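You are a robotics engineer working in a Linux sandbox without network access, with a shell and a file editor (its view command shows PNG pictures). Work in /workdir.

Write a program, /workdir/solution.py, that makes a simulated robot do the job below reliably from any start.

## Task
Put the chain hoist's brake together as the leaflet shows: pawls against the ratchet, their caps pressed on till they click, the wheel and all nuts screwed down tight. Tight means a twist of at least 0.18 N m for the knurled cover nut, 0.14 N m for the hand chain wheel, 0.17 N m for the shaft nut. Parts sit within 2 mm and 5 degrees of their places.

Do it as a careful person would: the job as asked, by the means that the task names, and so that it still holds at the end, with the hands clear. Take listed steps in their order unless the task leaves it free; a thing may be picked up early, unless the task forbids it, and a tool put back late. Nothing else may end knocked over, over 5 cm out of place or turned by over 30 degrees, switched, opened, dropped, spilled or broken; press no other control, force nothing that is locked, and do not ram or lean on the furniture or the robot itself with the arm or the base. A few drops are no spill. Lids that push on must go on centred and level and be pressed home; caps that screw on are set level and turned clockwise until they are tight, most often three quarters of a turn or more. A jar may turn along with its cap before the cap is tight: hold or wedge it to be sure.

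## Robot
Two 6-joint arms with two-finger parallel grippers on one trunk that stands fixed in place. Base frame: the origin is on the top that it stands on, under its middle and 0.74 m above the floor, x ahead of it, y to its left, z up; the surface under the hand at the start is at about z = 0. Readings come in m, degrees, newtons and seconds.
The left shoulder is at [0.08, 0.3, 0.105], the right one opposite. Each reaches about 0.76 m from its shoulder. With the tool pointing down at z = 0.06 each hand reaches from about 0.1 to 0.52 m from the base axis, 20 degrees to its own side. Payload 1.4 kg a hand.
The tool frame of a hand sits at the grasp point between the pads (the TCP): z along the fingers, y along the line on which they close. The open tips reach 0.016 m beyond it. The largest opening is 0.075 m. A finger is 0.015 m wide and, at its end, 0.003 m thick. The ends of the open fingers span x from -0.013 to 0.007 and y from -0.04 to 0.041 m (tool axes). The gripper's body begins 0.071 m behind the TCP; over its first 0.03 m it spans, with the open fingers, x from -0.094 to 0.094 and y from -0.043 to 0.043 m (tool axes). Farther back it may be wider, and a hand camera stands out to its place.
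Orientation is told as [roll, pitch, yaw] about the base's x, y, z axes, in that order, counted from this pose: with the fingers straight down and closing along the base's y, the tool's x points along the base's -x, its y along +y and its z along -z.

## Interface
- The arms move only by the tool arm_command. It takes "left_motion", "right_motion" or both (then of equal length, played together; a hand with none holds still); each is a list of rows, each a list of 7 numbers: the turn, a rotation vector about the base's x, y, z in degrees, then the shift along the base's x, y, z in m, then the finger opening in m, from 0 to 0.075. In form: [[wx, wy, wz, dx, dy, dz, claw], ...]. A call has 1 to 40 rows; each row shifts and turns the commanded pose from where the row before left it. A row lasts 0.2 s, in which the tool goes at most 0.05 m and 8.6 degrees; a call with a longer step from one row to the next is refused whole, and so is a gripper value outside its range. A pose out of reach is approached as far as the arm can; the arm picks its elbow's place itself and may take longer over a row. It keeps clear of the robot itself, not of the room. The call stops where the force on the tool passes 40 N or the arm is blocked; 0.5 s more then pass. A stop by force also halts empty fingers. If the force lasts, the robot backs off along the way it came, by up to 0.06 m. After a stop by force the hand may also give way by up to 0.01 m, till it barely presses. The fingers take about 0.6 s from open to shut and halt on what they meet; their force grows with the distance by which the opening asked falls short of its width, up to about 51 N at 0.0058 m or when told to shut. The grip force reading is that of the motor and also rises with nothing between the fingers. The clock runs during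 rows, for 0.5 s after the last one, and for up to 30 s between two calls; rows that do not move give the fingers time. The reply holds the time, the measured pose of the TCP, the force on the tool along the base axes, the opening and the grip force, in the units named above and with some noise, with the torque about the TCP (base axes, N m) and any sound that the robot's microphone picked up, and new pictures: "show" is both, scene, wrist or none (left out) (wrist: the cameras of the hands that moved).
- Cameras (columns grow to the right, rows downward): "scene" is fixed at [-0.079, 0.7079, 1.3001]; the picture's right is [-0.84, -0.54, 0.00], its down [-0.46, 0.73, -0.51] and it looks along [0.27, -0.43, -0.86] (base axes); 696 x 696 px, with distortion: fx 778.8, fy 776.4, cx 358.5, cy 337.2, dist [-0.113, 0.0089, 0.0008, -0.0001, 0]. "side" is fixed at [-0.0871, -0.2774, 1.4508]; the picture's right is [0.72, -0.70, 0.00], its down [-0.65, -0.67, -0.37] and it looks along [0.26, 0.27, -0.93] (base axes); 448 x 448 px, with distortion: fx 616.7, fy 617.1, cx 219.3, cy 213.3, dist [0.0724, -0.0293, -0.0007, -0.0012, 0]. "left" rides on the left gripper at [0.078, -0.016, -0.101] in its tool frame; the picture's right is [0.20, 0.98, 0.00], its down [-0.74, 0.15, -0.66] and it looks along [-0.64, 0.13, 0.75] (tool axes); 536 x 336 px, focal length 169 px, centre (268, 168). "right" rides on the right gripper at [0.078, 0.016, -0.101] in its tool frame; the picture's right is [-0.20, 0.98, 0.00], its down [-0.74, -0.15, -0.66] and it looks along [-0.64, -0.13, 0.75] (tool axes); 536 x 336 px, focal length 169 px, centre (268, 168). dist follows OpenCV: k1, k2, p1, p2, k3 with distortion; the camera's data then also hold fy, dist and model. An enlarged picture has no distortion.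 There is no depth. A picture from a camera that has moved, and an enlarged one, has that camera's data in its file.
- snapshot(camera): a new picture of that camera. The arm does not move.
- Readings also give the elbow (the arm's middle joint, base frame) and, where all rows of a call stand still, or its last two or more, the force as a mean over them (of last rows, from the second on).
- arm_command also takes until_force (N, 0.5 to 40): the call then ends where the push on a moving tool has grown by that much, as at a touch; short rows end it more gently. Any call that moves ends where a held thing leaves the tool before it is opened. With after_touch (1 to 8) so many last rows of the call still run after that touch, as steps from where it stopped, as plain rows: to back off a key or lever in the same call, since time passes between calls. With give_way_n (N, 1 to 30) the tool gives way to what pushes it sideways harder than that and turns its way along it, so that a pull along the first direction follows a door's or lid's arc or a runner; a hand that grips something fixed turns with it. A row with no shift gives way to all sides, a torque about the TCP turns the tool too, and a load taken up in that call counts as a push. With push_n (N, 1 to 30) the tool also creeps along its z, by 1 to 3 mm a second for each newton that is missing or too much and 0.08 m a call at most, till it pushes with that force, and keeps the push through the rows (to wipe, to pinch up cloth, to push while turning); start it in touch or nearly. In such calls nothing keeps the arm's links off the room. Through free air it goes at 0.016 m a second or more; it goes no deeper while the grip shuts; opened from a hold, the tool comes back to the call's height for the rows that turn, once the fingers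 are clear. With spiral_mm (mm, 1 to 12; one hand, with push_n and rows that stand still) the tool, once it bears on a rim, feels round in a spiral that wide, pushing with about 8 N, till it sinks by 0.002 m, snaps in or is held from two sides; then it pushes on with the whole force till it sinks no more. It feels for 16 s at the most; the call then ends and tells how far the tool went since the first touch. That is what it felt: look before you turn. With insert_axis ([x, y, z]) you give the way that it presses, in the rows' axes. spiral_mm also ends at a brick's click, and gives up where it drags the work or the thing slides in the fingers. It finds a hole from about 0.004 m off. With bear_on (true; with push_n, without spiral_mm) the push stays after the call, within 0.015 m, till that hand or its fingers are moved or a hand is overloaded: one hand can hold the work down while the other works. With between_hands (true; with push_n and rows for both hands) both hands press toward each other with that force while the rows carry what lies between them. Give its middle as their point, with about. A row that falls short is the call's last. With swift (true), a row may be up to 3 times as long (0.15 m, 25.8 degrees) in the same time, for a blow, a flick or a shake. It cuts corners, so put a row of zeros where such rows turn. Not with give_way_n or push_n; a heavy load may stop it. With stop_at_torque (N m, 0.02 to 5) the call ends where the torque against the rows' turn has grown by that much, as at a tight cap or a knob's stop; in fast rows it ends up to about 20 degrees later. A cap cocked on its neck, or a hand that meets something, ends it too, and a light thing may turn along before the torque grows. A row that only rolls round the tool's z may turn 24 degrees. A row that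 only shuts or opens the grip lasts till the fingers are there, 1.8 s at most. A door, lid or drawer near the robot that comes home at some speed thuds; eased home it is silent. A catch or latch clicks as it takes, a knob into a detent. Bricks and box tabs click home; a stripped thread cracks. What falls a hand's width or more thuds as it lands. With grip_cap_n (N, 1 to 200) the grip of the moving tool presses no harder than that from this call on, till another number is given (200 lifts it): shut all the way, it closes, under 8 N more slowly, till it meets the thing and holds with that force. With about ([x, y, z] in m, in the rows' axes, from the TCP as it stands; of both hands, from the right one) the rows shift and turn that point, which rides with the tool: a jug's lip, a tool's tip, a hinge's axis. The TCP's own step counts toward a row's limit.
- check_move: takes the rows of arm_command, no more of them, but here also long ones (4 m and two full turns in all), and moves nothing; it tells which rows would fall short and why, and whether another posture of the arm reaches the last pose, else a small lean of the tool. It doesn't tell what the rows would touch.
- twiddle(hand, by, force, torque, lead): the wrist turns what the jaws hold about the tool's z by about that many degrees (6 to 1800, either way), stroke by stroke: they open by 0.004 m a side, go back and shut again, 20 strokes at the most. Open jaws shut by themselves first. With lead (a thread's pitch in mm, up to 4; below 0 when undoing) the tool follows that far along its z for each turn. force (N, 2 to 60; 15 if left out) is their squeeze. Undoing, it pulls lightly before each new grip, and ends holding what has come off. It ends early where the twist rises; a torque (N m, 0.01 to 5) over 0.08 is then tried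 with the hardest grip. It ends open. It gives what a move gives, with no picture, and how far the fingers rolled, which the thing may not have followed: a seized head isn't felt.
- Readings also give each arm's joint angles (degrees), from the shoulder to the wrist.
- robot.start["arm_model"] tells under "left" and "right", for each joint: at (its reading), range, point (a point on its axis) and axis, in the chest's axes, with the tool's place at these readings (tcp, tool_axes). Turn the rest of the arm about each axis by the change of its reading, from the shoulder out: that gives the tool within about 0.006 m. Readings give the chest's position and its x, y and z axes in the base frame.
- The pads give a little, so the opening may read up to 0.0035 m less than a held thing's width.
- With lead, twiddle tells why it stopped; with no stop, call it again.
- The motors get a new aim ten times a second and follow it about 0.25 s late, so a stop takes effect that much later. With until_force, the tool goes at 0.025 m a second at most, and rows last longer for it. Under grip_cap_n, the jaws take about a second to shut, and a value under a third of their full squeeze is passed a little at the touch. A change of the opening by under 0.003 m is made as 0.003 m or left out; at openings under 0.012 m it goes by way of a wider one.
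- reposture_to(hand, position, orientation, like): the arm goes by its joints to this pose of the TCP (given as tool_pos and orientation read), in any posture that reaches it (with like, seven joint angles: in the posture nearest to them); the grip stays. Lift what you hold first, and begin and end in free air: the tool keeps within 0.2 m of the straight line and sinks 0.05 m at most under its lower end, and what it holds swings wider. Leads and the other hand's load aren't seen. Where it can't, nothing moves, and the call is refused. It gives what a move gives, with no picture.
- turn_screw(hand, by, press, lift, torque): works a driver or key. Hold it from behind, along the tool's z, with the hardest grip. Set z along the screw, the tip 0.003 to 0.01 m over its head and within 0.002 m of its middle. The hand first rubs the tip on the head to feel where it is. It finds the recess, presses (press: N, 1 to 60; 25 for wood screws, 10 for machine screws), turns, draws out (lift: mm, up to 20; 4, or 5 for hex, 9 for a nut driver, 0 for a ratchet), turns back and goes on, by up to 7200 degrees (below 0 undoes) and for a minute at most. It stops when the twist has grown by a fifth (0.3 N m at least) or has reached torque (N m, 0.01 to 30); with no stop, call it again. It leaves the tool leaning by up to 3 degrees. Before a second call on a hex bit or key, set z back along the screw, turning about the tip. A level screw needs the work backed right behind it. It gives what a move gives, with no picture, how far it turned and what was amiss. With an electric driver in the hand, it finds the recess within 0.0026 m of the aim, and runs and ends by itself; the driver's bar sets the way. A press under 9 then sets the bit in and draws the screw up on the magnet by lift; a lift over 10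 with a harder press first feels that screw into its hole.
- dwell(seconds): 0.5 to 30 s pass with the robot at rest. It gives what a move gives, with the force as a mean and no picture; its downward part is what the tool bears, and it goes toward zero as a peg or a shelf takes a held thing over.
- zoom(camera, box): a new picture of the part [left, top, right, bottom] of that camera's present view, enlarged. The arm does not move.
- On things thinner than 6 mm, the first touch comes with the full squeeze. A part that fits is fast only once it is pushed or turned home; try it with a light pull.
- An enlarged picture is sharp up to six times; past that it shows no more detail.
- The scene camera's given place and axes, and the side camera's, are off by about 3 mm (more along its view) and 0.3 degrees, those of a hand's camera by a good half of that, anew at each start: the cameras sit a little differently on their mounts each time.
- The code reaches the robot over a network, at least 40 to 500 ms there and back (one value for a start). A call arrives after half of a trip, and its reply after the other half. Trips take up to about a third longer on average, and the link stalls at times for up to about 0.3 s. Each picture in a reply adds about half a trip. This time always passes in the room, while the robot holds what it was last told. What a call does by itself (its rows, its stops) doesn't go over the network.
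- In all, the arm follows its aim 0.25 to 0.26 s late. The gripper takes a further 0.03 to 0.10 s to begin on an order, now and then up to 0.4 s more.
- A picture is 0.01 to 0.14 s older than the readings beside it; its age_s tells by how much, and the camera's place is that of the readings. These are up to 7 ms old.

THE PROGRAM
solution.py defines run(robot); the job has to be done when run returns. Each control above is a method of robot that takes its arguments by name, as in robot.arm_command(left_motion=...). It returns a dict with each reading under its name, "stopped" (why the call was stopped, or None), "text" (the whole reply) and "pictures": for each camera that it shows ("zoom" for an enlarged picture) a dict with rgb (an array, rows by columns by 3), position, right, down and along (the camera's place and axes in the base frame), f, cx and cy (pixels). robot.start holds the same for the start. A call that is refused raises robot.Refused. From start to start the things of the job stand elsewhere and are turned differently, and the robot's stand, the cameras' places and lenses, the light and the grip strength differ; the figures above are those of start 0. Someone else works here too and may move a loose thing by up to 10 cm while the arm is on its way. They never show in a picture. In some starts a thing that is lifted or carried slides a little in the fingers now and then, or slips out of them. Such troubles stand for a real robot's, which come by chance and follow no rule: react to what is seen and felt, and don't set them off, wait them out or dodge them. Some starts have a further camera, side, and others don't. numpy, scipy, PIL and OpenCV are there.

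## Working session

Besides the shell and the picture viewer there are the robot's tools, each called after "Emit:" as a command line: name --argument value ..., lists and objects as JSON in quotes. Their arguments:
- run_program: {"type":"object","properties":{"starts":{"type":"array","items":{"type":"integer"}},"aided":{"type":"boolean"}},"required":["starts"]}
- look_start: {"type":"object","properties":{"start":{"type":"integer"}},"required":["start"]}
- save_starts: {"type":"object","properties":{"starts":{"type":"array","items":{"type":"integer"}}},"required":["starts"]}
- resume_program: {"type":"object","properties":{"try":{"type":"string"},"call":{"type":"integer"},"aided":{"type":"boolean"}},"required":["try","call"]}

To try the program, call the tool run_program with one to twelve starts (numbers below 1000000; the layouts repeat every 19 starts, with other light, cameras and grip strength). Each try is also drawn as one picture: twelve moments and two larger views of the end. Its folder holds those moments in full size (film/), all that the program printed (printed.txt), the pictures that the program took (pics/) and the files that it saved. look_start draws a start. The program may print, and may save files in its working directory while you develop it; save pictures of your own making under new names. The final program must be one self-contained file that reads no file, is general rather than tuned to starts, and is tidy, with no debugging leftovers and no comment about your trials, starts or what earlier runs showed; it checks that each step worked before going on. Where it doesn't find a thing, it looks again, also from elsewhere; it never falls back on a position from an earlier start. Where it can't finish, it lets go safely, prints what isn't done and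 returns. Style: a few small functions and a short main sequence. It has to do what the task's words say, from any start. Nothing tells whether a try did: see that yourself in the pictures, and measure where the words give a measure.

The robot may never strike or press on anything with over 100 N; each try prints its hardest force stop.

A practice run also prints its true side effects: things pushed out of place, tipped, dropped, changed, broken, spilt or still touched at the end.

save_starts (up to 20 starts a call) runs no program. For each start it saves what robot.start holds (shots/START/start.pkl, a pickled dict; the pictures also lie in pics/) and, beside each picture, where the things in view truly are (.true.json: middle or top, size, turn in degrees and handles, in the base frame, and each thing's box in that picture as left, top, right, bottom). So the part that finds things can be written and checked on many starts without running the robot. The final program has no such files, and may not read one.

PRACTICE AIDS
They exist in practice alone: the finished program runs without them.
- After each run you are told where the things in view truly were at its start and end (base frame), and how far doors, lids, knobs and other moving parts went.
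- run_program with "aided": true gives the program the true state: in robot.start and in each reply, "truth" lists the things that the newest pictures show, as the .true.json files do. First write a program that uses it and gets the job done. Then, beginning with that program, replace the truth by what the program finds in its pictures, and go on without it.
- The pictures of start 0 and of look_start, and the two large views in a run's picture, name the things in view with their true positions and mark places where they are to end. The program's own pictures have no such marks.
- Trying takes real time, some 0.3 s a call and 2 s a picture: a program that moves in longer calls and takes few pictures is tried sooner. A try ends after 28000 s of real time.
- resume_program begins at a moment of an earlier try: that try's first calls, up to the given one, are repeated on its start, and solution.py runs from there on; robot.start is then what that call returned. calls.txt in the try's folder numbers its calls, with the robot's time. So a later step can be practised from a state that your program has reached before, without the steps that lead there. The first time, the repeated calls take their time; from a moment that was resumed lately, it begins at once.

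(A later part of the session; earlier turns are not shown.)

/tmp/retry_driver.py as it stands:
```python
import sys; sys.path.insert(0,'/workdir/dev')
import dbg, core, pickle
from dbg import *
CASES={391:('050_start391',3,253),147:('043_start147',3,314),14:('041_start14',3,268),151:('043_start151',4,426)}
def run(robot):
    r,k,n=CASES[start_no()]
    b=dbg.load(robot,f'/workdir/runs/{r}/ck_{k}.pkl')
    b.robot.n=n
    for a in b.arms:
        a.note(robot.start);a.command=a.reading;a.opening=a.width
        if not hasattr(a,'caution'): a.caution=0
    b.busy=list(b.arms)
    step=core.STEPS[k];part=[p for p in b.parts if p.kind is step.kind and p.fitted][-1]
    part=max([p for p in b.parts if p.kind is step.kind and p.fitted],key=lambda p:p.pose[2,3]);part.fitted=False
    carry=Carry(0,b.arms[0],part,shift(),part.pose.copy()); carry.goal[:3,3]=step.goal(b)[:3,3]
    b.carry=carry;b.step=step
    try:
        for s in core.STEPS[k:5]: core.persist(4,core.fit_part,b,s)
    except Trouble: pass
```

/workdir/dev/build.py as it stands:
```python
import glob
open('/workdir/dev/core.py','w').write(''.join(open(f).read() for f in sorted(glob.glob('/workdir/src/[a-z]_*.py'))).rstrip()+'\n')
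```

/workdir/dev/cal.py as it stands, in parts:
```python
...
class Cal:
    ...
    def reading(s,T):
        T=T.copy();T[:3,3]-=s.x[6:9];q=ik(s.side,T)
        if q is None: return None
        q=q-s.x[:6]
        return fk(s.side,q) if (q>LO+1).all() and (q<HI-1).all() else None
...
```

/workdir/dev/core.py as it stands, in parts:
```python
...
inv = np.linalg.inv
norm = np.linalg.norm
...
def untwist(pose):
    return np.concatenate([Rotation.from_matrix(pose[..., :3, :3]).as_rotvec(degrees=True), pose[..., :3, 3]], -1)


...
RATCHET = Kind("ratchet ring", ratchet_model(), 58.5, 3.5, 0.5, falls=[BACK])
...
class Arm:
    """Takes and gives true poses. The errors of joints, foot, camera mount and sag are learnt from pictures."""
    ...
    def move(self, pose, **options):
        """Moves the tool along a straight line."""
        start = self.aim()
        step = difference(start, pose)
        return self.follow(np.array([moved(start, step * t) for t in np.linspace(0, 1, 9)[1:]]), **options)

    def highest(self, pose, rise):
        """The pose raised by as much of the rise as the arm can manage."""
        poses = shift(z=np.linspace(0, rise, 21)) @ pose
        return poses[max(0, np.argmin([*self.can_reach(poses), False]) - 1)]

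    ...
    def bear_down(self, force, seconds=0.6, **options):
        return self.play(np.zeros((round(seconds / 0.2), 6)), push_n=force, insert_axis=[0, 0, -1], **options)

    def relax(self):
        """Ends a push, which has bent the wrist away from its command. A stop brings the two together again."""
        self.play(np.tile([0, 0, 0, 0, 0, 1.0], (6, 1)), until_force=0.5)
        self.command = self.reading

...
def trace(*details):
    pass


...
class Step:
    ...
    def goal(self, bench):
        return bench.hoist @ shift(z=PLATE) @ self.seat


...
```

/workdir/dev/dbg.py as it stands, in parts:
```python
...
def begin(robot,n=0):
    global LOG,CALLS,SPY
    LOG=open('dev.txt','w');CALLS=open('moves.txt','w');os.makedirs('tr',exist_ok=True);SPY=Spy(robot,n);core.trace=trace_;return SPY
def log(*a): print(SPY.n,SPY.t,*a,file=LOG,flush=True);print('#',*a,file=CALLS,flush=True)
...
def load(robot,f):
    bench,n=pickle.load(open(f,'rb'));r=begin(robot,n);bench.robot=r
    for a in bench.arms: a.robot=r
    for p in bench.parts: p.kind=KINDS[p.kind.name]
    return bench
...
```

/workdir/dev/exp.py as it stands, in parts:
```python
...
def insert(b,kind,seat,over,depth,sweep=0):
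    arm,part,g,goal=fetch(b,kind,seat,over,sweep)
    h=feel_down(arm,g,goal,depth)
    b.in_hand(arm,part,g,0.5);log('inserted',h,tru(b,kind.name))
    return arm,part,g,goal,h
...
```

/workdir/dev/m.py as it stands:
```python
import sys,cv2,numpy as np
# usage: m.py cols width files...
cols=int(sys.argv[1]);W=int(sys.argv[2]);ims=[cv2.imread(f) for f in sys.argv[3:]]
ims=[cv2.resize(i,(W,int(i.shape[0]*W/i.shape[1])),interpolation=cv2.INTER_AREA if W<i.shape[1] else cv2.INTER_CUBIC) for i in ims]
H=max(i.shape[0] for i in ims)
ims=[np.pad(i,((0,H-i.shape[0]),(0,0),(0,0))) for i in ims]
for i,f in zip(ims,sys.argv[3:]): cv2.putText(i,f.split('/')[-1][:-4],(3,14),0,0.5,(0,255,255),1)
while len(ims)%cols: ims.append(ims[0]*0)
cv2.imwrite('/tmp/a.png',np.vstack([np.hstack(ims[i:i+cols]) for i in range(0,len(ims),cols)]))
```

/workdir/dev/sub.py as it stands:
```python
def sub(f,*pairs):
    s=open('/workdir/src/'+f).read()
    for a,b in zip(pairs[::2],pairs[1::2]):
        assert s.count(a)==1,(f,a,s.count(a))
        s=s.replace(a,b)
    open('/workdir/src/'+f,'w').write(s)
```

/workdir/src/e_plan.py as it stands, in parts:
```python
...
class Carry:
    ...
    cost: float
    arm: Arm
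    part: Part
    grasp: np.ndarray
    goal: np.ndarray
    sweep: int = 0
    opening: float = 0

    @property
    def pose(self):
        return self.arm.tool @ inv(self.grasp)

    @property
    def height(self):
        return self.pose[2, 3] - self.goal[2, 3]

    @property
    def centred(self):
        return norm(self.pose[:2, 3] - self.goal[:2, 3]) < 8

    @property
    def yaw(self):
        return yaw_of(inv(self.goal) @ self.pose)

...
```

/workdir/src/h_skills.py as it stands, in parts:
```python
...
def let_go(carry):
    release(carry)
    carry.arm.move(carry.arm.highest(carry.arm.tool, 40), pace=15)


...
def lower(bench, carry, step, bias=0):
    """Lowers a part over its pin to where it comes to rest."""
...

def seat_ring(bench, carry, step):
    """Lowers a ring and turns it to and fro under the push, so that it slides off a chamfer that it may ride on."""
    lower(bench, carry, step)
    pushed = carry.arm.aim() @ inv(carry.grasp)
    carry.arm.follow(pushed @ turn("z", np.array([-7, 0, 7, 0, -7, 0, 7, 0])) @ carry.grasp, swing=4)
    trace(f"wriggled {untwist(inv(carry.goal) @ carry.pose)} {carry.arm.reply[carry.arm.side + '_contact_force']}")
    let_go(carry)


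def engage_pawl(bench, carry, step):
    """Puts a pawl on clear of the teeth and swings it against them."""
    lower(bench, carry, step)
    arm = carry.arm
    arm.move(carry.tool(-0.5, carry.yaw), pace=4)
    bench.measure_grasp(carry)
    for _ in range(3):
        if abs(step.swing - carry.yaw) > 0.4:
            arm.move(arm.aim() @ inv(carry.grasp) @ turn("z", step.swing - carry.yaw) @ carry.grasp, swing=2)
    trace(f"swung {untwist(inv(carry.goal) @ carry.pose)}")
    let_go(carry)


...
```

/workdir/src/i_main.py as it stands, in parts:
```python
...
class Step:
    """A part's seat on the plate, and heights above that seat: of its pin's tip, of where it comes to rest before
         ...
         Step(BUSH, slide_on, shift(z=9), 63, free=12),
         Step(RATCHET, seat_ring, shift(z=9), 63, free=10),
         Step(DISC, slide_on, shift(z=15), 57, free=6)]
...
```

```bash
cd /workdir; for r in runs/062_* runs/063_*; do echo $r; cat $r/dev.txt | grep -v -E ' (exact|gauge|sight|held) ' | grep -v -E 'creep .* [1-6][0-9]\.[0-9]* *\] \[' | cut -c1-130; done
```

```text
runs/062_start391
259 350.1 SEAT 0.70 [  2.59   2.95 -25.71   0.43  -1.45   2.52]
260 350.1 REGRIP ratchet ring left 2.4 tilt 30
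274 366.9 grip left w 56.6 None
288 380.5 aligned [-0.01  0.41 -0.01 -0.23 -0.58  8.51] left w 56.6 None
289 382.1 creep [-0.69 -0.5   3.92] [1.5, -1.0, 1.3]
290 383.3 creep [-0.45 -0.37  2.35] [1.9, -1.3, 5.0]
291 384.3 creep [-0.26 -0.54  0.21] [1.9, -0.9, 6.0]
292 385.1 creep [-0.23 -0.23 -0.08] [0.1, -0.2, 9.3]
293 388.5 wriggled [ 0.7  -0.28  1.03  0.61  1.02 -0.14] [0.3, -2.1, 7.8]
298 391.8 SEAT 0.70 [ 0.17  0.36 15.5   0.92 -0.42  1.69]
302 409.0 SEAT 0.67 [ 0.57  0.42 15.6   1.48 -0.2   2.63]
302 409.0 TROUBLE the ratchet ring does not sit right ratchet ring
310 427.9 SEAT 0.69 [ 0.27  0.2  15.6   1.3  -0.16  1.82]
312 437.1 REGRIP ratchet ring right 2.4 tilt 25
326 455.5 grip right w 56.6 None
346 472.8 aligned [-0.06 -0.18 -0.11 -0.09  1.08  9.87] right w 56.6 None
347 474.1 creep [-0.13  1.41  8.4 ] [2.4, 3.9, 4.4]
348 475.0 creep [-0.15  1.56  7.99] [1.4, 1.9, 4.6]
349 492.6 spiral [ 3.21  0.35 -0.34 -0.84 -0.1  -2.05] right w 56.6 None
350 493.6 relaxed [ 3.38  0.32 -0.36 -0.72  0.27 -0.97] right w 56.6 stopped in row 2 (right hand): the force on the tool changed 
351 497.0 wriggled [ 3.57  0.22  0.43 -0.82  0.32 -0.7 ] [2.6, 1.6, 5.8]
356 500.1 SEAT 0.68 [ 0.04 -0.01 -0.95 -0.75  0.32  0.83]
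356 500.1 DONE ratchet ring
358 508.5 FETCH friction disc left 2.5 tilt 25 sweep 0
368 521.2 grip left w 49.0 None
379 534.0 aligned [ 0.06  0.17 -0.15  0.25 -0.18 60.11] left w 49.0 None
385 541.3 creep [-0.25 -0.16  6.74] [2.6, -1.5, 0.9]
386 542.1 creep [-0.16 -0.25  2.6 ] [2.9, -2.2, 2.0]
387 543.3 creep [ 0.08 -0.11  0.77] [3.4, -1.7, 5.1]
388 544.1 creep [ 0.18 -0.04  0.27] [1.9, -0.1, 6.9]
393 547.1 SEAT 0.86 [ 0.05  0.14 -1.01  0.11 -0.09  0.13]
393 547.1 DONE friction disc
runs/063_start147
320 507.9 SEAT 0.65 [ -4.05  -3.84 -16.54  -0.4    0.58   3.44]
321 507.9 REGRIP ratchet ring right 2.6 tilt 35
333 527.7 grip right w 55.9 None
345 542.4 aligned [ 0.03 -0.43  0.03 -0.01 -0.16  8.84] right w 55.9 None
346 544.8 creep [ 0.51 -0.39  4.07] [1.1, -0.6, 0.4]
347 546.3 creep [-0.3   0.17  2.74] [-1.3, -0.1, 7.1]
348 547.4 creep [-0.27  0.37  2.08] [-2.8, 0.0, 7.4]
349 564.5 spiral [ 5.41  3.39 -4.05  0.24 -3.35 -1.91] right w 55.9 None
350 565.8 relaxed [ 5.84  3.53 -4.34  0.01 -1.73 -0.9 ] right w 55.9 stopped in row 2 (right hand): the force on the tool changed 
351 569.7 wriggled [ 5.91  3.44 -4.2   0.06 -1.75 -0.9 ] [-1.7, -3.9, -2.9]
356 573.6 SEAT 0.61 [ 0.08 -0.17 -3.91 -0.5  -0.48  0.2 ]
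356 573.6 DONE ratchet ring
358 583.3 FETCH friction disc left 5.5 tilt 35 sweep 0
370 603.2 grip left w 49.0 None
386 625.2 aligned [-0.05 -0.05 -0.05 -0.18  0.54 60.76] left w 49.0 None
392 634.4 creep [ 0.49 -0.61  8.49] [3.5, -5.6, 1.7]
393 635.7 creep [-0.15 -0.04  4.07] [3.7, -4.5, 1.9]
394 637.2 creep [-0.71  0.7   2.33] [2.5, -5.0, 3.9]
395 638.3 creep [-0.62  0.61  2.11] [2.7, -3.9, 6.3]
396 655.6 spiral [ 4.93  7.01 -3.21 -0.45  0.29  1.09] left w 49.0 None
397 656.8 relaxed [ 5.57  7.45 -3.65 -1.29  2.69  3.84] left w 49.0 stopped in row 2 (left hand): the force on the tool changed by
402 660.9 SEAT 0.81 [ 0.19  0.13 -2.52  0.36 -0.05 -0.17]
402 660.9 DONE friction disc
```

```bash
cd /workdir; cd runs/062_start391/tr; ls *held.jpg *gauge.jpg | tr '\n' ' '; python3 /workdir/dev/m.py 2 800 0298_sight.jpg 0302_sight.jpg 0327_held.jpg $(ls *gauge.jpg | awk -F_ '$1>=330 && $1<=347' | tail -1) $(ls *gauge.jpg | awk -F_ '$1>=278 && $1<=289' | tail -1) 0356_sight.jpg
```

```text
0258_gauge.jpg 0262_gauge.jpg 0266_gauge.jpg 0275_held.jpg 0276_held.jpg 0281_gauge.jpg 0288_gauge.jpg 0297_gauge.jpg 0301_gauge.jpg 0309_gauge.jpg 0314_gauge.jpg 0322_gauge.jpg 0327_held.jpg 0328_held.jpg 0337_gauge.jpg 0346_gauge.jpg 0355_gauge.jpg 0370_held.jpg 0372_held.jpg 0379_gauge.jpg 0392_gauge.jpg 
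```

View /tmp/a.png

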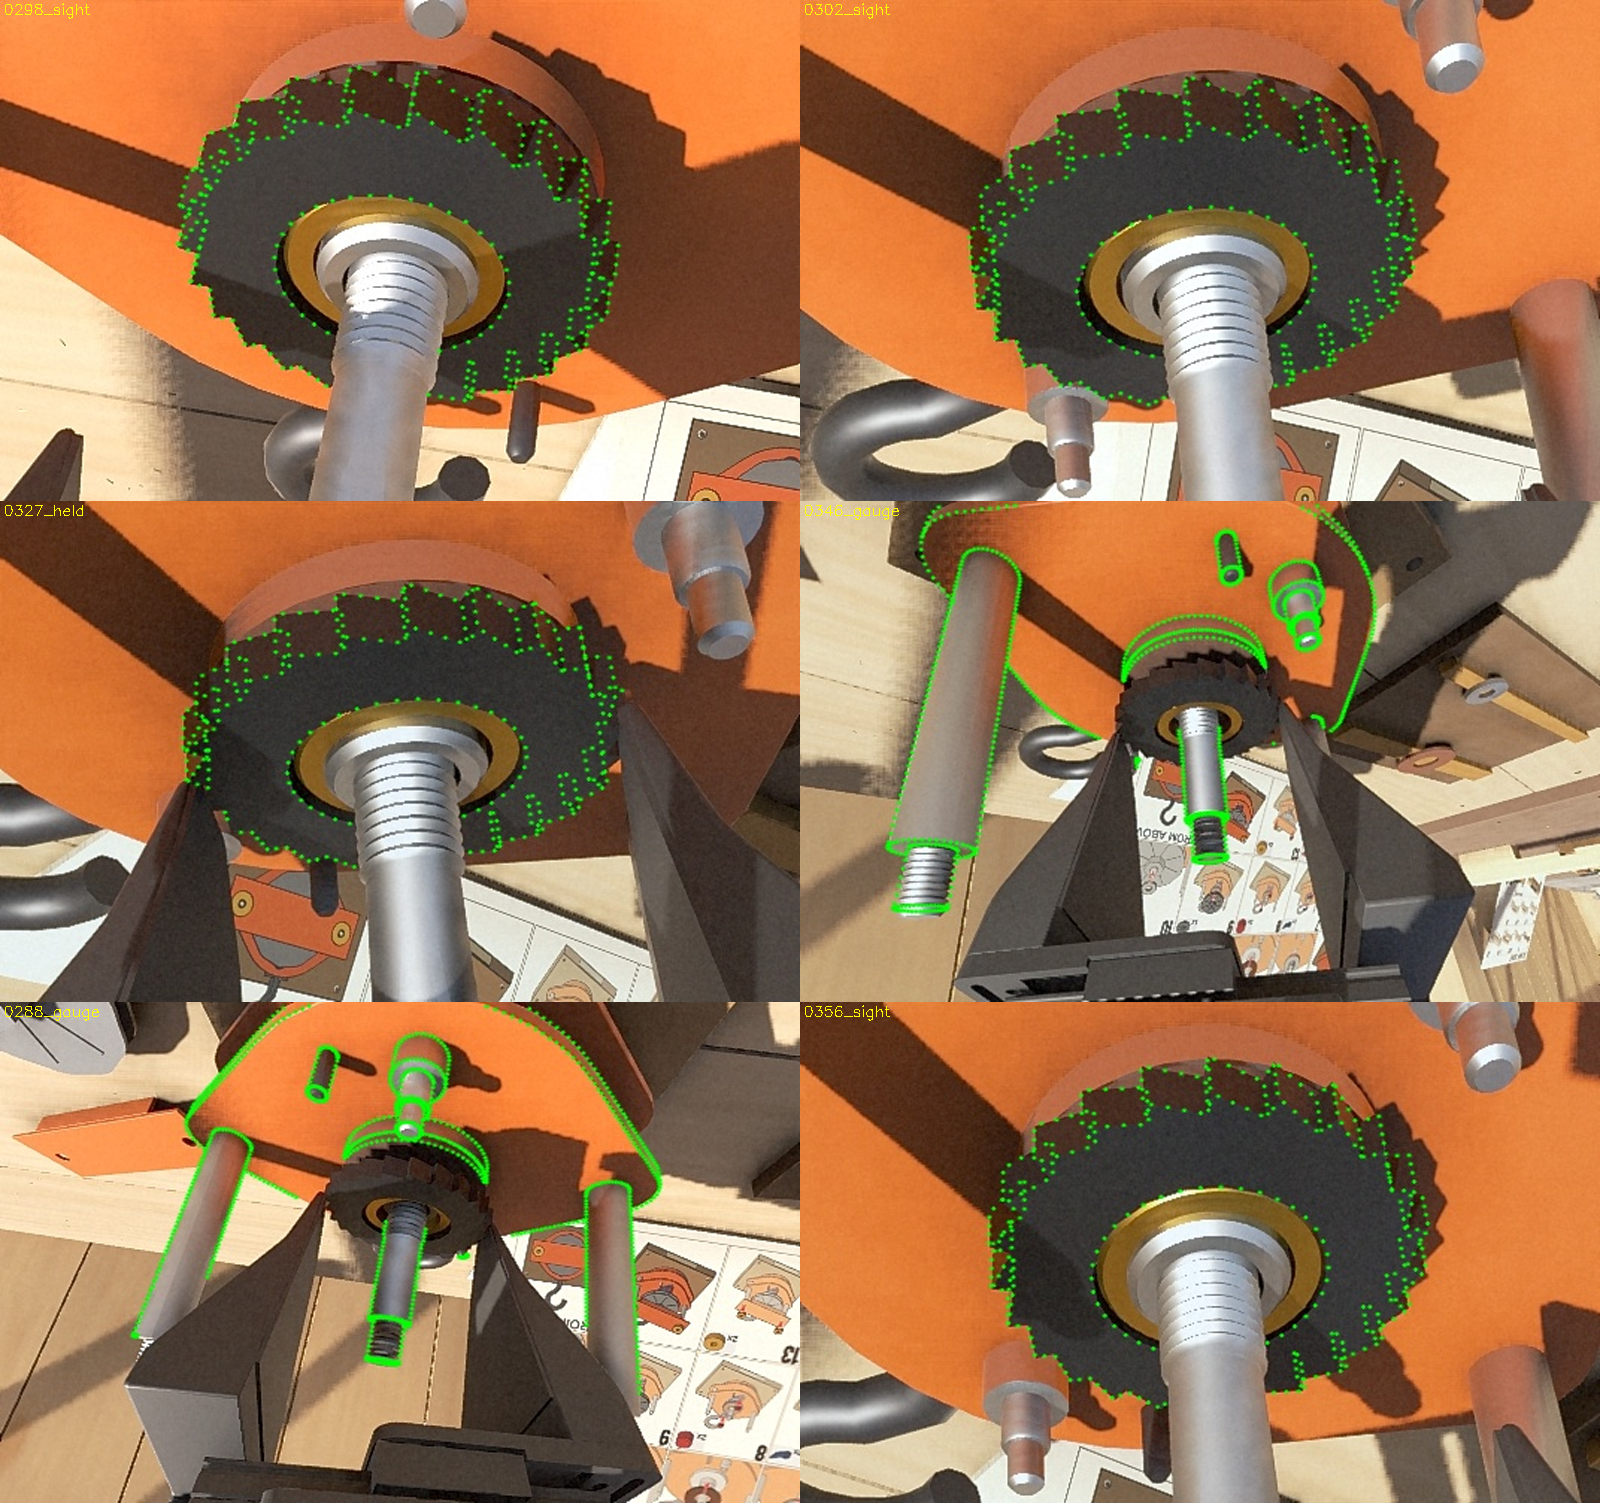

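```bash
cd /workdir; python3 - <<'EOF'
import sys,re
sys.path.insert(0,'/workdir/dev')
from sub import sub
s=open('src/h_skills.py').read()
a=s.index('def seat_ring');b=s.index('def engage_pawl')
s=s[:a]+'''def press_on(bench, carry, step):
    """Lowers a ring that may sit tight, and presses it home."""
    lower(bench, carry, step)
    carry.arm.bear_down(15, 1.6)
    trace(f"pressed {untwist(inv(carry.goal) @ carry.pose)} {carry.arm.reply[carry.arm.side + '_contact_force']}")
    carry.arm.relax()
    let_go(carry)


'''+s[b:]
open('src/h_skills.py','w').write(s)
sub('i_main.py','Step(RATCHET, seat_ring,','Step(RATCHET, press_on,')
EOF
python3 dev/build.py; cp /tmp/retry_driver.py solution.py
sed -i 's/    b.carry=carry;b.step=step/    b.carry=carry;b.step=step;step.free=np.inf;core.STEPS[4:]=[];step.guided=0\n    core.lower=lambda b,c,s: core.creep(c,0,10)/' solution.py
cat > /tmp/show.sh <<'EOF'
for r in "$@"; do echo $r; cat $r/dev.txt | grep -v -E ' (exact|gauge|sight|held) ' | grep -v -E 'creep .* [1-6][0-9]\.[0-9]* *\] \[' | cut -c1-130; done
EOF
```

```text
(no output)
```

Emit:
resume_program --try "050_start391" --call 253

```text
start 391: the program ran to its end; ended at 401 s after 35 calls; force stops 0; side effects: none; picture: runs/064_start391/film.png
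truly, at the start (base frame, m): brake hub middle [0.291, 0.444, 0.03], turned -81.0 degrees; friction disc middle [0.379, 0.46, 0.023], turned -81.0 degrees; friction disc middle [0.392, 0.375, 0.023], turned -81.0 degrees; bronze bush middle [0.303, 0.365, 0.024], turned -81.0 degrees; ratchet ring middle [0.405, 0.287, 0.024], turned -81.0 degrees; check washer middle [0.314, 0.291, 0.023], turned -81.0 degrees; pawl middle [0.255, -0.084, 0.004], turned -80.0 degrees; pawl middle [0.19, -0.052, 0.004], turned -59.0 degrees; wheel guard middle [0.489, -0.182, 0.009], turned 109.0 degrees; pawl cap middle [0.175, -0.177, 0.006], turned 72.0 degrees; knurled cover nut middle [0.398, -0.256, 0.007], turned -152.0 degrees; pawl cap middle [0.172, -0.239, 0.006], turned 173.0 degrees; knurled cover nut middle [0.314, -0.391, 0.007], turned 109.0 degrees; hand chain wheel middle [0.351, -0.145, 0.02], turned -96.0 degrees; shaft nut middle [0.105, 0.063, 0.006], turned 126.0 degrees; brake parts rest middle [0.348, 0.367, 0.011], turned -81.0 degrees
truly, at the end (base frame, m): brake hub middle [0.36, 0.05, 0.094], turned -145.0 degrees; friction disc middle [0.361, 0.05, 0.093], turned 177.0 degrees; friction disc middle [0.392, 0.375, 0.023], turned -81.0 degrees; bronze bush middle [0.361, 0.051, 0.097], turned -172.0 degrees; ratchet ring middle [0.361, 0.051, 0.097], turned -93.0 degrees; check washer middle [0.314, 0.291, 0.023], turned -81.0 degrees; pawl middle [0.255, -0.084, 0.004], turned -80.0 degrees; pawl middle [0.19, -0.052, 0.004], turned -59.0 degrees; wheel guard middle [0.489, -0.182, 0.009], turned 109.0 degrees; pawl cap middle [0.175, -0.177, 0.006], turned 72.0 degrees; knurled cover nut middle [0.398, -0.256, 0.007], turned -152.0 degrees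; pawl cap middle [0.172, -0.239, 0.006], turned 173.0 degrees; knurled cover nut middle [0.314, -0.391, 0.007], turned 109.0 degrees; hand chain wheel middle [0.351, -0.145, 0.02], turned -96.0 degrees; shaft nut middle [0.105, 0.063, 0.006], turned 126.0 degrees; brake parts rest middle [0.348, 0.367, 0.011], turned -81.0 degrees
```

Emit:
resume_program --try "043_start147" --call 314

```text
start 147: the program ran to its end; ended at 684 s after 128 calls; force stops 0; side effects: none; picture: runs/065_start147/film.png
truly, at the start (base frame, m): brake hub middle [0.325, 0.239, 0.03], turned -109.0 degrees; friction disc middle [0.411, 0.212, 0.023], turned -109.0 degrees; friction disc middle [0.383, 0.131, 0.023], turned -109.0 degrees; bronze bush middle [0.299, 0.164, 0.024], turned -109.0 degrees; ratchet ring middle [0.353, 0.047, 0.024], turned -109.0 degrees; check washer middle [0.274, 0.093, 0.023], turned -109.0 degrees; pawl middle [0.138, -0.2, 0.004], turned -115.0 degrees; pawl middle [0.238, -0.393, 0.004], turned -84.0 degrees; wheel guard middle [0.57, -0.414, 0.009], turned 26.0 degrees; pawl cap middle [0.129, -0.459, 0.006], turned 89.0 degrees; knurled cover nut middle [0.182, -0.386, 0.007], turned 152.0 degrees; pawl cap middle [0.149, -0.54, 0.006], turned 99.0 degrees; knurled cover nut middle [0.425, -0.56, 0.007], turned -48.0 degrees; hand chain wheel middle [0.397, -0.343, 0.02], turned -106.0 degrees; shaft nut middle [0.237, -0.167, 0.006], turned 16.0 degrees; brake parts rest middle [0.339, 0.144, 0.011], turned -109.0 degrees
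truly, at the end (base frame, m): brake hub middle [0.36, -0.15, 0.094], turned -161.0 degrees; friction disc middle [0.411, 0.212, 0.023], turned -109.0 degrees; friction disc middle [0.36, -0.149, 0.093], turned -150.0 degrees; bronze bush middle [0.361, -0.15, 0.097], turned -141.0 degrees; ratchet ring middle [0.361, -0.15, 0.097], turned -151.0 degrees; check washer middle [0.274, 0.093, 0.023], turned -109.0 degrees; pawl middle [0.138, -0.2, 0.004], turned -115.0 degrees; pawl middle [0.238, -0.393, 0.004], turned -84.0 degrees; wheel guard middle [0.57, -0.414, 0.009], turned 26.0 degrees; pawl cap middle [0.129, -0.459, 0.006], turned 89.0 degrees; knurled cover nut middle [0.182, -0.386, 0.007], turned 152.0 degrees; pawl cap middle [0.149, -0.54, 0.006], turned 99.0 degrees; knurled cover nut middle [0.425, -0.56, 0.007], turned -48.0 degrees; hand chain wheel middle [0.397, -0.343, 0.02], turned -106.0 degrees; shaft nut middle [0.237, -0.167, 0.006], turned 16.0 degrees; brake parts rest middle [0.339, 0.144, 0.011], turned -109.0 degrees
Mishap: the ratchet ring does not sit right.
Mishap: the ratchet ring does not sit right.
Mishap: the ratchet ring does not sit right.
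```

```bash
cd /workdir; sh /tmp/show.sh runs/064_* runs/065_*
```

```text
runs/064_start391
259 350.0 SEAT 0.70 [ 3.15  2.01  4.14  0.87 -1.58  2.99]
261 359.3 REGRIP ratchet ring right 2.4 tilt 30
275 378.5 grip right w 55.9 None
277 380.3 creep [-0.35  1.03  2.25] [0.9, 1.5, 0.6]
278 382.5 pressed [  1.22   0.59 -14.78  -0.25   1.03  -2.01] [-6.7, -7.3, 14.1]
284 386.6 SEAT 0.67 [ 0.58  0.44 -8.03  0.05  0.68  1.3 ]
288 400.5 SEAT 0.66 [ 0.46  0.39 -8.22  0.45  1.88  0.63]
288 400.5 DONE ratchet ring
runs/065_start147
320 507.7 SEAT 0.66 [-4.76 -2.53 13.54 -0.48  0.45  3.52]
321 507.7 REGRIP ratchet ring right 2.6 tilt 35
331 524.7 grip right w 55.9 None
333 527.4 creep [1.26 1.03 1.2 ] [-2.3, -0.4, 11.0]
334 528.5 creep [1.27 1.04 0.88] [-4.3, -0.9, 11.4]
335 531.0 pressed [ -4.93  -1.57 -16.87   1.48   0.89   0.26] [-5.5, 0.1, 16.1]
341 536.3 SEAT 0.65 [ -2.2   -0.61 -16.84  -0.07   0.42   2.32]
344 543.7 SEAT 0.68 [-2.06  0.11 -1.6   0.63  1.2   2.62]
344 543.7 TROUBLE the ratchet ring does not sit right ratchet ring
351 555.5 SEAT 0.68 [-2.15 -0.08 -1.91 -0.09  0.89  3.38]
352 555.5 REGRIP ratchet ring right 2.4 tilt 25
362 573.9 grip right w 56.0 None
364 576.7 creep [-0.09 -0.14  1.12] [1.9, -0.1, 9.3]
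365 577.8 creep [-0.04 -0.18  0.84] [-0.3, 0.0, 10.6]
366 580.3 pressed [-1.72 -0.17 28.17  0.06 -0.24  0.01] [-2.6, -2.5, 15.8]
372 585.7 SEAT 0.68 [-1.51 -0.13 28.34 -0.34 -0.2   2.04]
375 592.5 SEAT 0.67 [-1.3  -0.23 28.5  -1.09 -0.42  1.84]
375 592.5 TROUBLE the ratchet ring does not sit right ratchet ring
382 601.8 SEAT 0.71 [-1.49  0.02 28.36 -0.5   0.1   2.52]
383 601.8 REGRIP ratchet ring right 2.7 tilt 20
393 619.6 grip right w 55.9 None
395 622.3 creep [0.85 0.62 0.71] [2.7, 0.7, 9.2]
396 624.8 pressed [ -1.14   0.95 -21.64   0.84   0.51  -0.68] [-1.3, -0.4, 15.4]
402 630.3 SEAT 0.69 [ -0.76   0.97 -11.37   0.29   0.28   1.38]
405 637.0 SEAT 0.68 [-0.47  1.22  3.81  0.63  0.34  1.62]
405 637.0 TROUBLE the ratchet ring does not sit right ratchet ring
412 646.8 SEAT 0.68 [-0.14  1.14 18.75  0.27  1.16  1.36]
413 646.8 REGRIP ratchet ring right 3.2 tilt 15
429 670.8 grip right w 56.0 None
431 673.5 creep [1.02 0.33 0.33] [0.9, 0.6, 6.9]
432 674.6 creep [1.02 0.33 0.24] [0.3, 0.7, 7.2]
433 677.1 pressed [-0.44  0.22 -1.23  0.88  0.28 -1.26] [-1.0, -1.1, 16.7]
439 682.3 SEAT 0.68 [-0.18  0.22  4.11  0.3   0.43  1.06]
439 682.3 DONE ratchet ring
```

```bash
cd /workdir; sed -i 's/carry.arm.bear_down(15, 1.6)/carry.arm.bear_down(28, 2.4)/' src/h_skills.py; python3 dev/build.py
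```

```text
(no output)
```

Emit:
resume_program --try "043_start147" --call 314

```text
start 147: the program ran to its end; ended at 541 s after 29 calls; force stops 0; side effects: none; picture: runs/066_start147/film.png
truly, at the start (base frame, m): brake hub middle [0.325, 0.239, 0.03], turned -109.0 degrees; friction disc middle [0.411, 0.212, 0.023], turned -109.0 degrees; friction disc middle [0.383, 0.131, 0.023], turned -109.0 degrees; bronze bush middle [0.299, 0.164, 0.024], turned -109.0 degrees; ratchet ring middle [0.353, 0.047, 0.024], turned -109.0 degrees; check washer middle [0.274, 0.093, 0.023], turned -109.0 degrees; pawl middle [0.138, -0.2, 0.004], turned -115.0 degrees; pawl middle [0.238, -0.393, 0.004], turned -84.0 degrees; wheel guard middle [0.57, -0.414, 0.009], turned 26.0 degrees; pawl cap middle [0.129, -0.459, 0.006], turned 89.0 degrees; knurled cover nut middle [0.182, -0.386, 0.007], turned 152.0 degrees; pawl cap middle [0.149, -0.54, 0.006], turned 99.0 degrees; knurled cover nut middle [0.425, -0.56, 0.007], turned -48.0 degrees; hand chain wheel middle [0.397, -0.343, 0.02], turned -106.0 degrees; shaft nut middle [0.237, -0.167, 0.006], turned 16.0 degrees; brake parts rest middle [0.339, 0.144, 0.011], turned -109.0 degrees
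truly, at the end (base frame, m): brake hub middle [0.36, -0.15, 0.094], turned -160.0 degrees; friction disc middle [0.411, 0.212, 0.023], turned -109.0 degrees; friction disc middle [0.36, -0.15, 0.093], turned -148.0 degrees; bronze bush middle [0.361, -0.15, 0.097], turned -142.0 degrees; ratchet ring middle [0.361, -0.15, 0.097], turned -152.0 degrees; check washer middle [0.274, 0.093, 0.023], turned -109.0 degrees; pawl middle [0.138, -0.2, 0.004], turned -115.0 degrees; pawl middle [0.238, -0.393, 0.004], turned -84.0 degrees; wheel guard middle [0.57, -0.414, 0.009], turned 26.0 degrees; pawl cap middle [0.129, -0.459, 0.006], turned 89.0 degrees; knurled cover nut middle [0.182, -0.386, 0.007], turned 152.0 degrees; pawl cap middle [0.149, -0.54, 0.006], turned 99.0 degrees; knurled cover nut middle [0.425, -0.56, 0.007], turned -48.0 degrees; hand chain wheel middle [0.397, -0.343, 0.02], turned -106.0 degrees; shaft nut middle [0.237, -0.167, 0.006], turned 16.0 degrees; brake parts rest middle [0.339, 0.144, 0.011], turned -109.0 degrees
```

Emit:
resume_program --try "041_start14" --call 268

```text
start 14: the program ran to its end; ended at 397 s after 33 calls; force stops 0; side effects: none; picture: runs/067_start14/film.png
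truly, at the start (base frame, m): brake hub middle [0.325, 0.239, 0.03], turned -109.0 degrees; friction disc middle [0.411, 0.212, 0.023], turned -109.0 degrees; friction disc middle [0.383, 0.131, 0.023], turned -109.0 degrees; bronze bush middle [0.299, 0.164, 0.024], turned -109.0 degrees; ratchet ring middle [0.353, 0.047, 0.024], turned -109.0 degrees; check washer middle [0.274, 0.093, 0.023], turned -109.0 degrees; pawl middle [0.138, -0.2, 0.004], turned -115.0 degrees; pawl middle [0.238, -0.393, 0.004], turned -84.0 degrees; wheel guard middle [0.57, -0.414, 0.009], turned 26.0 degrees; pawl cap middle [0.129, -0.459, 0.006], turned 89.0 degrees; knurled cover nut middle [0.182, -0.386, 0.007], turned 152.0 degrees; pawl cap middle [0.149, -0.54, 0.006], turned 99.0 degrees; knurled cover nut middle [0.425, -0.56, 0.007], turned -48.0 degrees; hand chain wheel middle [0.397, -0.343, 0.02], turned -106.0 degrees; shaft nut middle [0.237, -0.167, 0.006], turned 16.0 degrees; brake parts rest middle [0.339, 0.144, 0.011], turned -109.0 degrees
truly, at the end (base frame, m): brake hub middle [0.36, -0.15, 0.094], turned -142.0 degrees; friction disc middle [0.411, 0.212, 0.023], turned -109.0 degrees; friction disc middle [0.361, -0.15, 0.093], turned -148.0 degrees; bronze bush middle [0.361, -0.15, 0.097], turned -143.0 degrees; ratchet ring middle [0.362, -0.151, 0.097], turned -154.0 degrees; check washer middle [0.274, 0.093, 0.023], turned -109.0 degrees; pawl middle [0.138, -0.2, 0.004], turned -115.0 degrees; pawl middle [0.238, -0.393, 0.004], turned -84.0 degrees; wheel guard middle [0.57, -0.414, 0.009], turned 26.0 degrees; pawl cap middle [0.129, -0.459, 0.006], turned 89.0 degrees; knurled cover nut middle [0.182, -0.386, 0.007], turned 152.0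 degrees; pawl cap middle [0.149, -0.54, 0.006], turned 99.0 degrees; knurled cover nut middle [0.425, -0.56, 0.007], turned -48.0 degrees; hand chain wheel middle [0.397, -0.343, 0.02], turned -106.0 degrees; shaft nut middle [0.237, -0.167, 0.006], turned 16.0 degrees; brake parts rest middle [0.339, 0.144, 0.011], turned -109.0 degrees
```

```bash
cd /workdir; sh /tmp/show.sh runs/066_* runs/067_*
```

```text
runs/066_start147
320 507.8 SEAT 0.67 [ -4.11  -3.85 -16.5   -0.47   0.5    3.52]
321 507.8 REGRIP ratchet ring right 2.6 tilt 35
333 527.4 grip right w 55.9 None
335 529.9 creep [-0.28  0.55  1.25] [-0.6, 0.6, 8.0]
336 531.0 creep [-0.09  0.69  0.81] [-1.9, 0.3, 11.1]
337 534.2 pressed [ -3.03  -3.65 -16.92   1.07   1.21  -7.96] [-12.1, -2.3, 29.9]
343 539.5 SEAT 0.64 [  0.14  -0.01 -16.94  -0.5    0.14   0.47]
343 539.5 DONE ratchet ring
runs/067_start14
274 363.7 SEAT 0.65 [  0.46  -6.83 -16.17  -0.08   0.71   3.21]
275 363.7 REGRIP ratchet ring right 2.3 tilt 25
291 385.9 grip right w 55.9 None
293 388.1 creep [-1.    1.72  2.03] [-1.9, 0.4, 13.5]
294 389.0 creep [-0.96  1.89  1.23] [-2.5, 0.6, 16.4]
295 392.1 pressed [ -0.11  -6.52 -20.69   0.97   2.34  -8.45] [-7.6, -0.7, 28.5]
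301 396.4 SEAT 0.63 [  0.11   0.12 -24.12  -0.46   0.4    0.73]
301 396.4 DONE ratchet ring
```

```bash
cd /workdir; python3 - <<'EOF'
import sys,re
sys.path.insert(0,'/workdir/dev')
from sub import sub
s=open('src/h_skills.py').read()
a=s.index('def press_on');b=s.index('def engage_pawl')
s=s[:a]+'''def press_on(bench, carry, step):
    """Slides on a ring that may sit tight. If it has been taken again where it stuck, it is pressed home."""
    if carry.height < 5 and carry.off_centre < 2.5:
        carry.arm.bear_down(28, 2.4)
        trace(f"pressed {untwist(inv(carry.goal) @ carry.pose)} {carry.arm.reply[carry.arm.side + '_contact_force']}")
        carry.arm.relax()
    else:
        lower(bench, carry, step)
    let_go(carry)


'''+s[b:]
open('src/h_skills.py','w').write(s)
sub('e_plan.py','''    @property
    def centred(self):
        return norm(self.pose[:2, 3] - self.goal[:2, 3]) < 8
''','''    @property
    def off_centre(self):
        return norm(self.pose[:2, 3] - self.goal[:2, 3])

    @property
    def centred(self):
        return self.off_centre < 8
''')
EOF
python3 dev/build.py; cp /tmp/retry_driver.py solution.py
```

```text
(no output)
```

Emit:
resume_program --try "043_start151" --call 426

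```text
start 151: the program ran to its end; ended at 498 s after 31 calls; force stops 0; side effects: none; picture: runs/068_start151/film.png
truly, at the start (base frame, m): brake hub middle [0.522, 0.569, 0.03], turned -162.0 degrees; friction disc middle [0.553, 0.485, 0.023], turned -162.0 degrees; friction disc middle [0.471, 0.458, 0.023], turned -162.0 degrees; bronze bush middle [0.446, 0.544, 0.024], turned -162.0 degrees; ratchet ring middle [0.387, 0.43, 0.024], turned -162.0 degrees; check washer middle [0.375, 0.521, 0.023], turned -162.0 degrees; pawl middle [0.2, 0.244, 0.004], turned -126.0 degrees; pawl middle [0.114, 0.187, 0.004], turned -113.0 degrees; wheel guard middle [0.18, -0.148, 0.009], turned -132.0 degrees; pawl cap middle [0.07, 0.074, 0.006], turned 98.0 degrees; knurled cover nut middle [0.207, -0.008, 0.007], turned 129.0 degrees; pawl cap middle [0.002, -0.08, 0.006], turned -55.0 degrees; knurled cover nut middle [0.116, -0.017, 0.007], turned -155.0 degrees; hand chain wheel middle [0.384, 0.008, 0.02], turned -65.0 degrees; shaft nut middle [0.277, 0.368, 0.006], turned -90.0 degrees; brake parts rest middle [0.455, 0.5, 0.011], turned -162.0 degrees
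truly, at the end (base frame, m): brake hub middle [0.361, 0.205, 0.094], turned 155.0 degrees; friction disc middle [0.361, 0.205, 0.102], turned 171.0 degrees; friction disc middle [0.361, 0.205, 0.093], turned 138.0 degrees; bronze bush middle [0.361, 0.205, 0.097], turned 145.0 degrees; ratchet ring middle [0.361, 0.205, 0.097], turned 175.0 degrees; check washer middle [0.375, 0.521, 0.023], turned -162.0 degrees; pawl middle [0.2, 0.244, 0.004], turned -126.0 degrees; pawl middle [0.114, 0.187, 0.004], turned -113.0 degrees; wheel guard middle [0.18, -0.148, 0.009], turned -132.0 degrees; pawl cap middle [0.07, 0.074, 0.006], turned 98.0 degrees; knurled cover nut middle [0.207, -0.008, 0.007], turned 129.0 degrees; pawl cap middle [0.002, -0.08, 0.006], turned -55.0 degrees; knurled cover nut middle [0.116, -0.017, 0.007], turned -155.0 degrees; hand chain wheel middle [0.384, 0.008, 0.02], turned -65.0 degrees; shaft nut middle [0.277, 0.368, 0.006], turned -90.0 degrees; brake parts rest middle [0.455, 0.5, 0.011], turned -162.0 degrees
```

```bash
cd /workdir; sh /tmp/show.sh runs/068_*
cat > solution.py <<'EOF'
import sys; sys.path.insert(0,'/workdir/dev')
import dbg, core, pickle
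from dbg import *
def run(robot):
    r=dbg.begin(robot,668);st=pickle.load(open('/workdir/shots/18/start.pkl','rb'))
    reply=dict(robot.start);reply['pictures']=st['pictures'];r.start=reply
    a=Arm(r,'right');a.opening=a.width
    for k in range(2):
        try: a.move(a.highest(a.tool,40),pace=15);dbg.log('free',a.reading[:3,3])
        except Trouble as t: dbg.log(t,a.reading[:3,3])
EOF
ls shots | tr '\n' ' '
```

```text
runs/068_start151
432 473.9 SEAT 0.81 [ 2.34 -4.02 20.9  -2.68 -2.69  2.56]
433 473.9 REGRIP friction disc left 3.2 tilt 35
445 488.8 grip left w 49.2 None
450 492.0 aligned [-0.25 -0.06 -0.16  0.5   0.56  4.3 ] left w 49.2 None
451 493.4 creep [0.62 0.46 1.22] [-0.3, 0.1, 6.0]
452 494.4 creep [ 0.48  0.3  -0.07] [-5.7, 3.5, 10.4]
457 497.3 SEAT 0.85 [-0.   -0.02 -2.64 -0.11  0.1   0.38]
457 497.3 DONE friction disc
0 1 10 11 12 13 14 15 16 17 18 2 3 4 5 6 7 8 9 
```

Emit:
resume_program --try "054_start493" --call 668

```text
start 493: the program ran to its end; ended at 854 s after 4 calls; force stops 0; side effects: none; picture: runs/069_start493/film.png
truly, at the start (base frame, m): brake hub middle [0.522, 0.569, 0.03], turned -162.0 degrees; friction disc middle [0.553, 0.485, 0.023], turned -162.0 degrees; friction disc middle [0.471, 0.458, 0.023], turned -162.0 degrees; bronze bush middle [0.446, 0.544, 0.024], turned -162.0 degrees; ratchet ring middle [0.387, 0.43, 0.024], turned -162.0 degrees; check washer middle [0.375, 0.521, 0.023], turned -162.0 degrees; pawl middle [0.2, 0.244, 0.004], turned -126.0 degrees; pawl middle [0.114, 0.187, 0.004], turned -113.0 degrees; wheel guard middle [0.18, -0.148, 0.009], turned -132.0 degrees; pawl cap middle [0.07, 0.074, 0.006], turned 98.0 degrees; knurled cover nut middle [0.207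, -0.008, 0.007], turned 129.0 degrees; pawl cap middle [0.002, -0.08, 0.006], turned -55.0 degrees; knurled cover nut middle [0.116, -0.017, 0.007], turned -155.0 degrees; hand chain wheel middle [0.384, 0.008, 0.02], turned -65.0 degrees; shaft nut middle [0.277, 0.368, 0.006], turned -90.0 degrees; brake parts rest middle [0.455, 0.5, 0.011], turned -162.0 degrees
truly, at the end (base frame, m): brake hub middle [0.361, 0.205, 0.094], turned 154.0 degrees; friction disc middle [0.361, 0.205, 0.102], turned 120.0 degrees; ratchet ring middle [0.361, 0.205, 0.097], turned 168.0 degrees; check washer middle [0.375, 0.521, 0.023], turned -162.0 degrees; pawl middle [0.393, 0.183, 0.097], turned 45.0 degrees; pawl middle [0.111, 0.185, 0.004], turned -113.0 degrees; wheel guard middle [0.18, -0.148, 0.009], turned -132.0 degrees; pawl cap middle [0.07, 0.074, 0.006], turned 98.0 degrees; knurled cover nut middle [0.207, -0.008, 0.007], turned 129.0 degrees; pawl cap middle [0.002, -0.08, 0.006], turned -55.0 degrees; knurled cover nut middle [0.116, -0.017, 0.007], turned -155.0 degrees; hand chain wheel middle [0.384, 0.008, 0.02], turned -65.0 degrees; shaft nut middle [0.277, 0.368, 0.006], turned -90.0 degrees; brake parts rest middle [0.455, 0.5, 0.011], turned -162.0 degrees
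```

```bash
cd /workdir; cut -c1-330 runs/069_*/moves.txt
```

```text
669 851.5 r 3 [0.0, -0.0, -0.0, 0.5, -0.4, 40.2] 23.8 {} -> [110.8, 205.9, 39.0] F [3.0, 1.7, 0.1] M [0.04, -0.12, -0.01] w 23.8 0.2 right hand out of reach, approached as far as the arm can: row 1 (row 1: the arm would meet the robot's body; short by 0.01 m and 0.0 degrees)
671 853.0 r 4 [0.0, 0.0, 0.0, 15.0, 0.0, 30.0] 23.8 {} -> [118.5, 194.1, 62.8] F [0.3, 3.0, -1.8] M [0.05, -0.02, -0.04] w 24.0 0.0 
# the right arm is kept from its way [118.5 194.1  62.8]
672 854.2 r 3 [-0.1, -0.0, 0.1, -0.8, -0.4, 39.2] 23.8 {} -> [118.7, 194.0, 103.0] F [-0.9, -2.3, -2.4] M [0.05, -0.02, -0.06] w 24.0 0.0 
# free [118.7 194.  103. ]
```

```bash
cd /workdir; python3 dev/build.py; python3 dev/final.py; wc -l solution.py; awk 'length>120{print FILENAME": "FNR": "length}' solution.py; grep -n "trace(" solution.py | head; python3 -c "import solution; print('ok')"; cat dev/final.py
```

```text
2063 lines; long: [(1396, 121)]
2062 solution.py
solution.py: 1396: 121
ok
import ast,subprocess
subprocess.run(['python3','/workdir/dev/build.py'])
src=open('/workdir/dev/core.py').read();L=src.split('\n');drop=set()
for n in ast.walk(ast.parse(src)):
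    if isinstance(n,ast.Expr) and isinstance(n.value,ast.Call) and getattr(n.value.func,'id','')=='trace': drop|=set(range(n.lineno-1,n.end_lineno))
    if isinstance(n,ast.FunctionDef) and n.name=='trace': drop|=set(range(n.lineno-1,n.end_lineno+2))
out='\n'.join(l for i,l in enumerate(L) if i not in drop)
assert 'trace' not in out
ast.parse(out);open('/workdir/solution.py','w').write(out)
print(len(out.split('\n')),'lines; long:',[(i+1,len(l)) for i,l in enumerate(out.split('\n')) if len(l)>120])
```

```bash
cd /workdir; sed -n 1385,1420p solution.py; grep -n "def examine" -A8 src/f_bench.py
```

```text
        for arm, tool in viewpoints(self.arms, middle, min(part.kind.radius, 30), solids)[:1]:
            self.travel(arm, tool, OPEN)
            return arm
        return None

    def close_view(self, arm, part, guess, doubt):
        view = arm.look(apply(guess, np.array([0, 0, part.kind.height / 2])), 0.8 * part.kind.radius + 6 + 2.2 * doubt)
        view.screens += [s.planes + [0, 0, 0, 0.3] for s in self.solids(part) if s.top > part.kind.lowest(guess) + 1]
        return view

    def examine(self, arm, part, guess, spread):
        """Fits a part's model to a close picture of where it is thought to be, or farther off if that is much better."""
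        view = self.close_view(arm, part, guess, max(spread[3:]))
        near, far = (part_fit(part.kind, view, guess, np.maximum(spread, least)) for least in (0, [5, 5, 8, 4, 4, 4]))
        found = far if far.score > near.score + 0.12 else near
        return view, found

    def inspect(self, part):
        """Looks at a part that has gone astray from one side after another, till two looks agree on how it lies."""
        kind, axes = part.kind, []
        for doubt in (10, 5, 5, 5):
            if not (arm := self.approach(part, part.pose)):
                return False
            view = self.close_view(arm, part, part.pose, doubt + 2)
            found = fallen_fit(kind, view, part.pose, doubt, self.solids(part))
            if found.score < 0.4:
                return False
            part.pose = shift(z=max(0, -kind.lowest(found.pose))) @ found.pose
            axes.append(apply(part.pose, np.array([(0, 0, -10), (0, 0, 20)])))
            if any(norm(axis - axes[-1], axis=1).max() < 6 for axis in axes[:-1]):
                return True
        return False

    def sight(self, arm, part, doubt):
        """Finds a lying part near where it is thought to be. From one on a known level, the hand learns its height."""
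        lean = 3 if part.astray else 0.5
108:    def examine(self, arm, part, guess, spread):
109-        """Fits a part's model to a close picture of where it is thought to be, or farther off if that is much better."""
110-        view = self.close_view(arm, part, guess, max(spread[3:]))
111-        near, far = (part_fit(part.kind, view, guess, np.maximum(spread, least)) for least in (0, [5, 5, 8, 4, 4, 4]))
112-        found = far if far.score > near.score + 0.12 else near
113-        trace("held" if arm.opening == 0 else "sight", arm, view, part.kind.model, found, guess)
114-        return view, found
115-
116-    def inspect(self, part):
```

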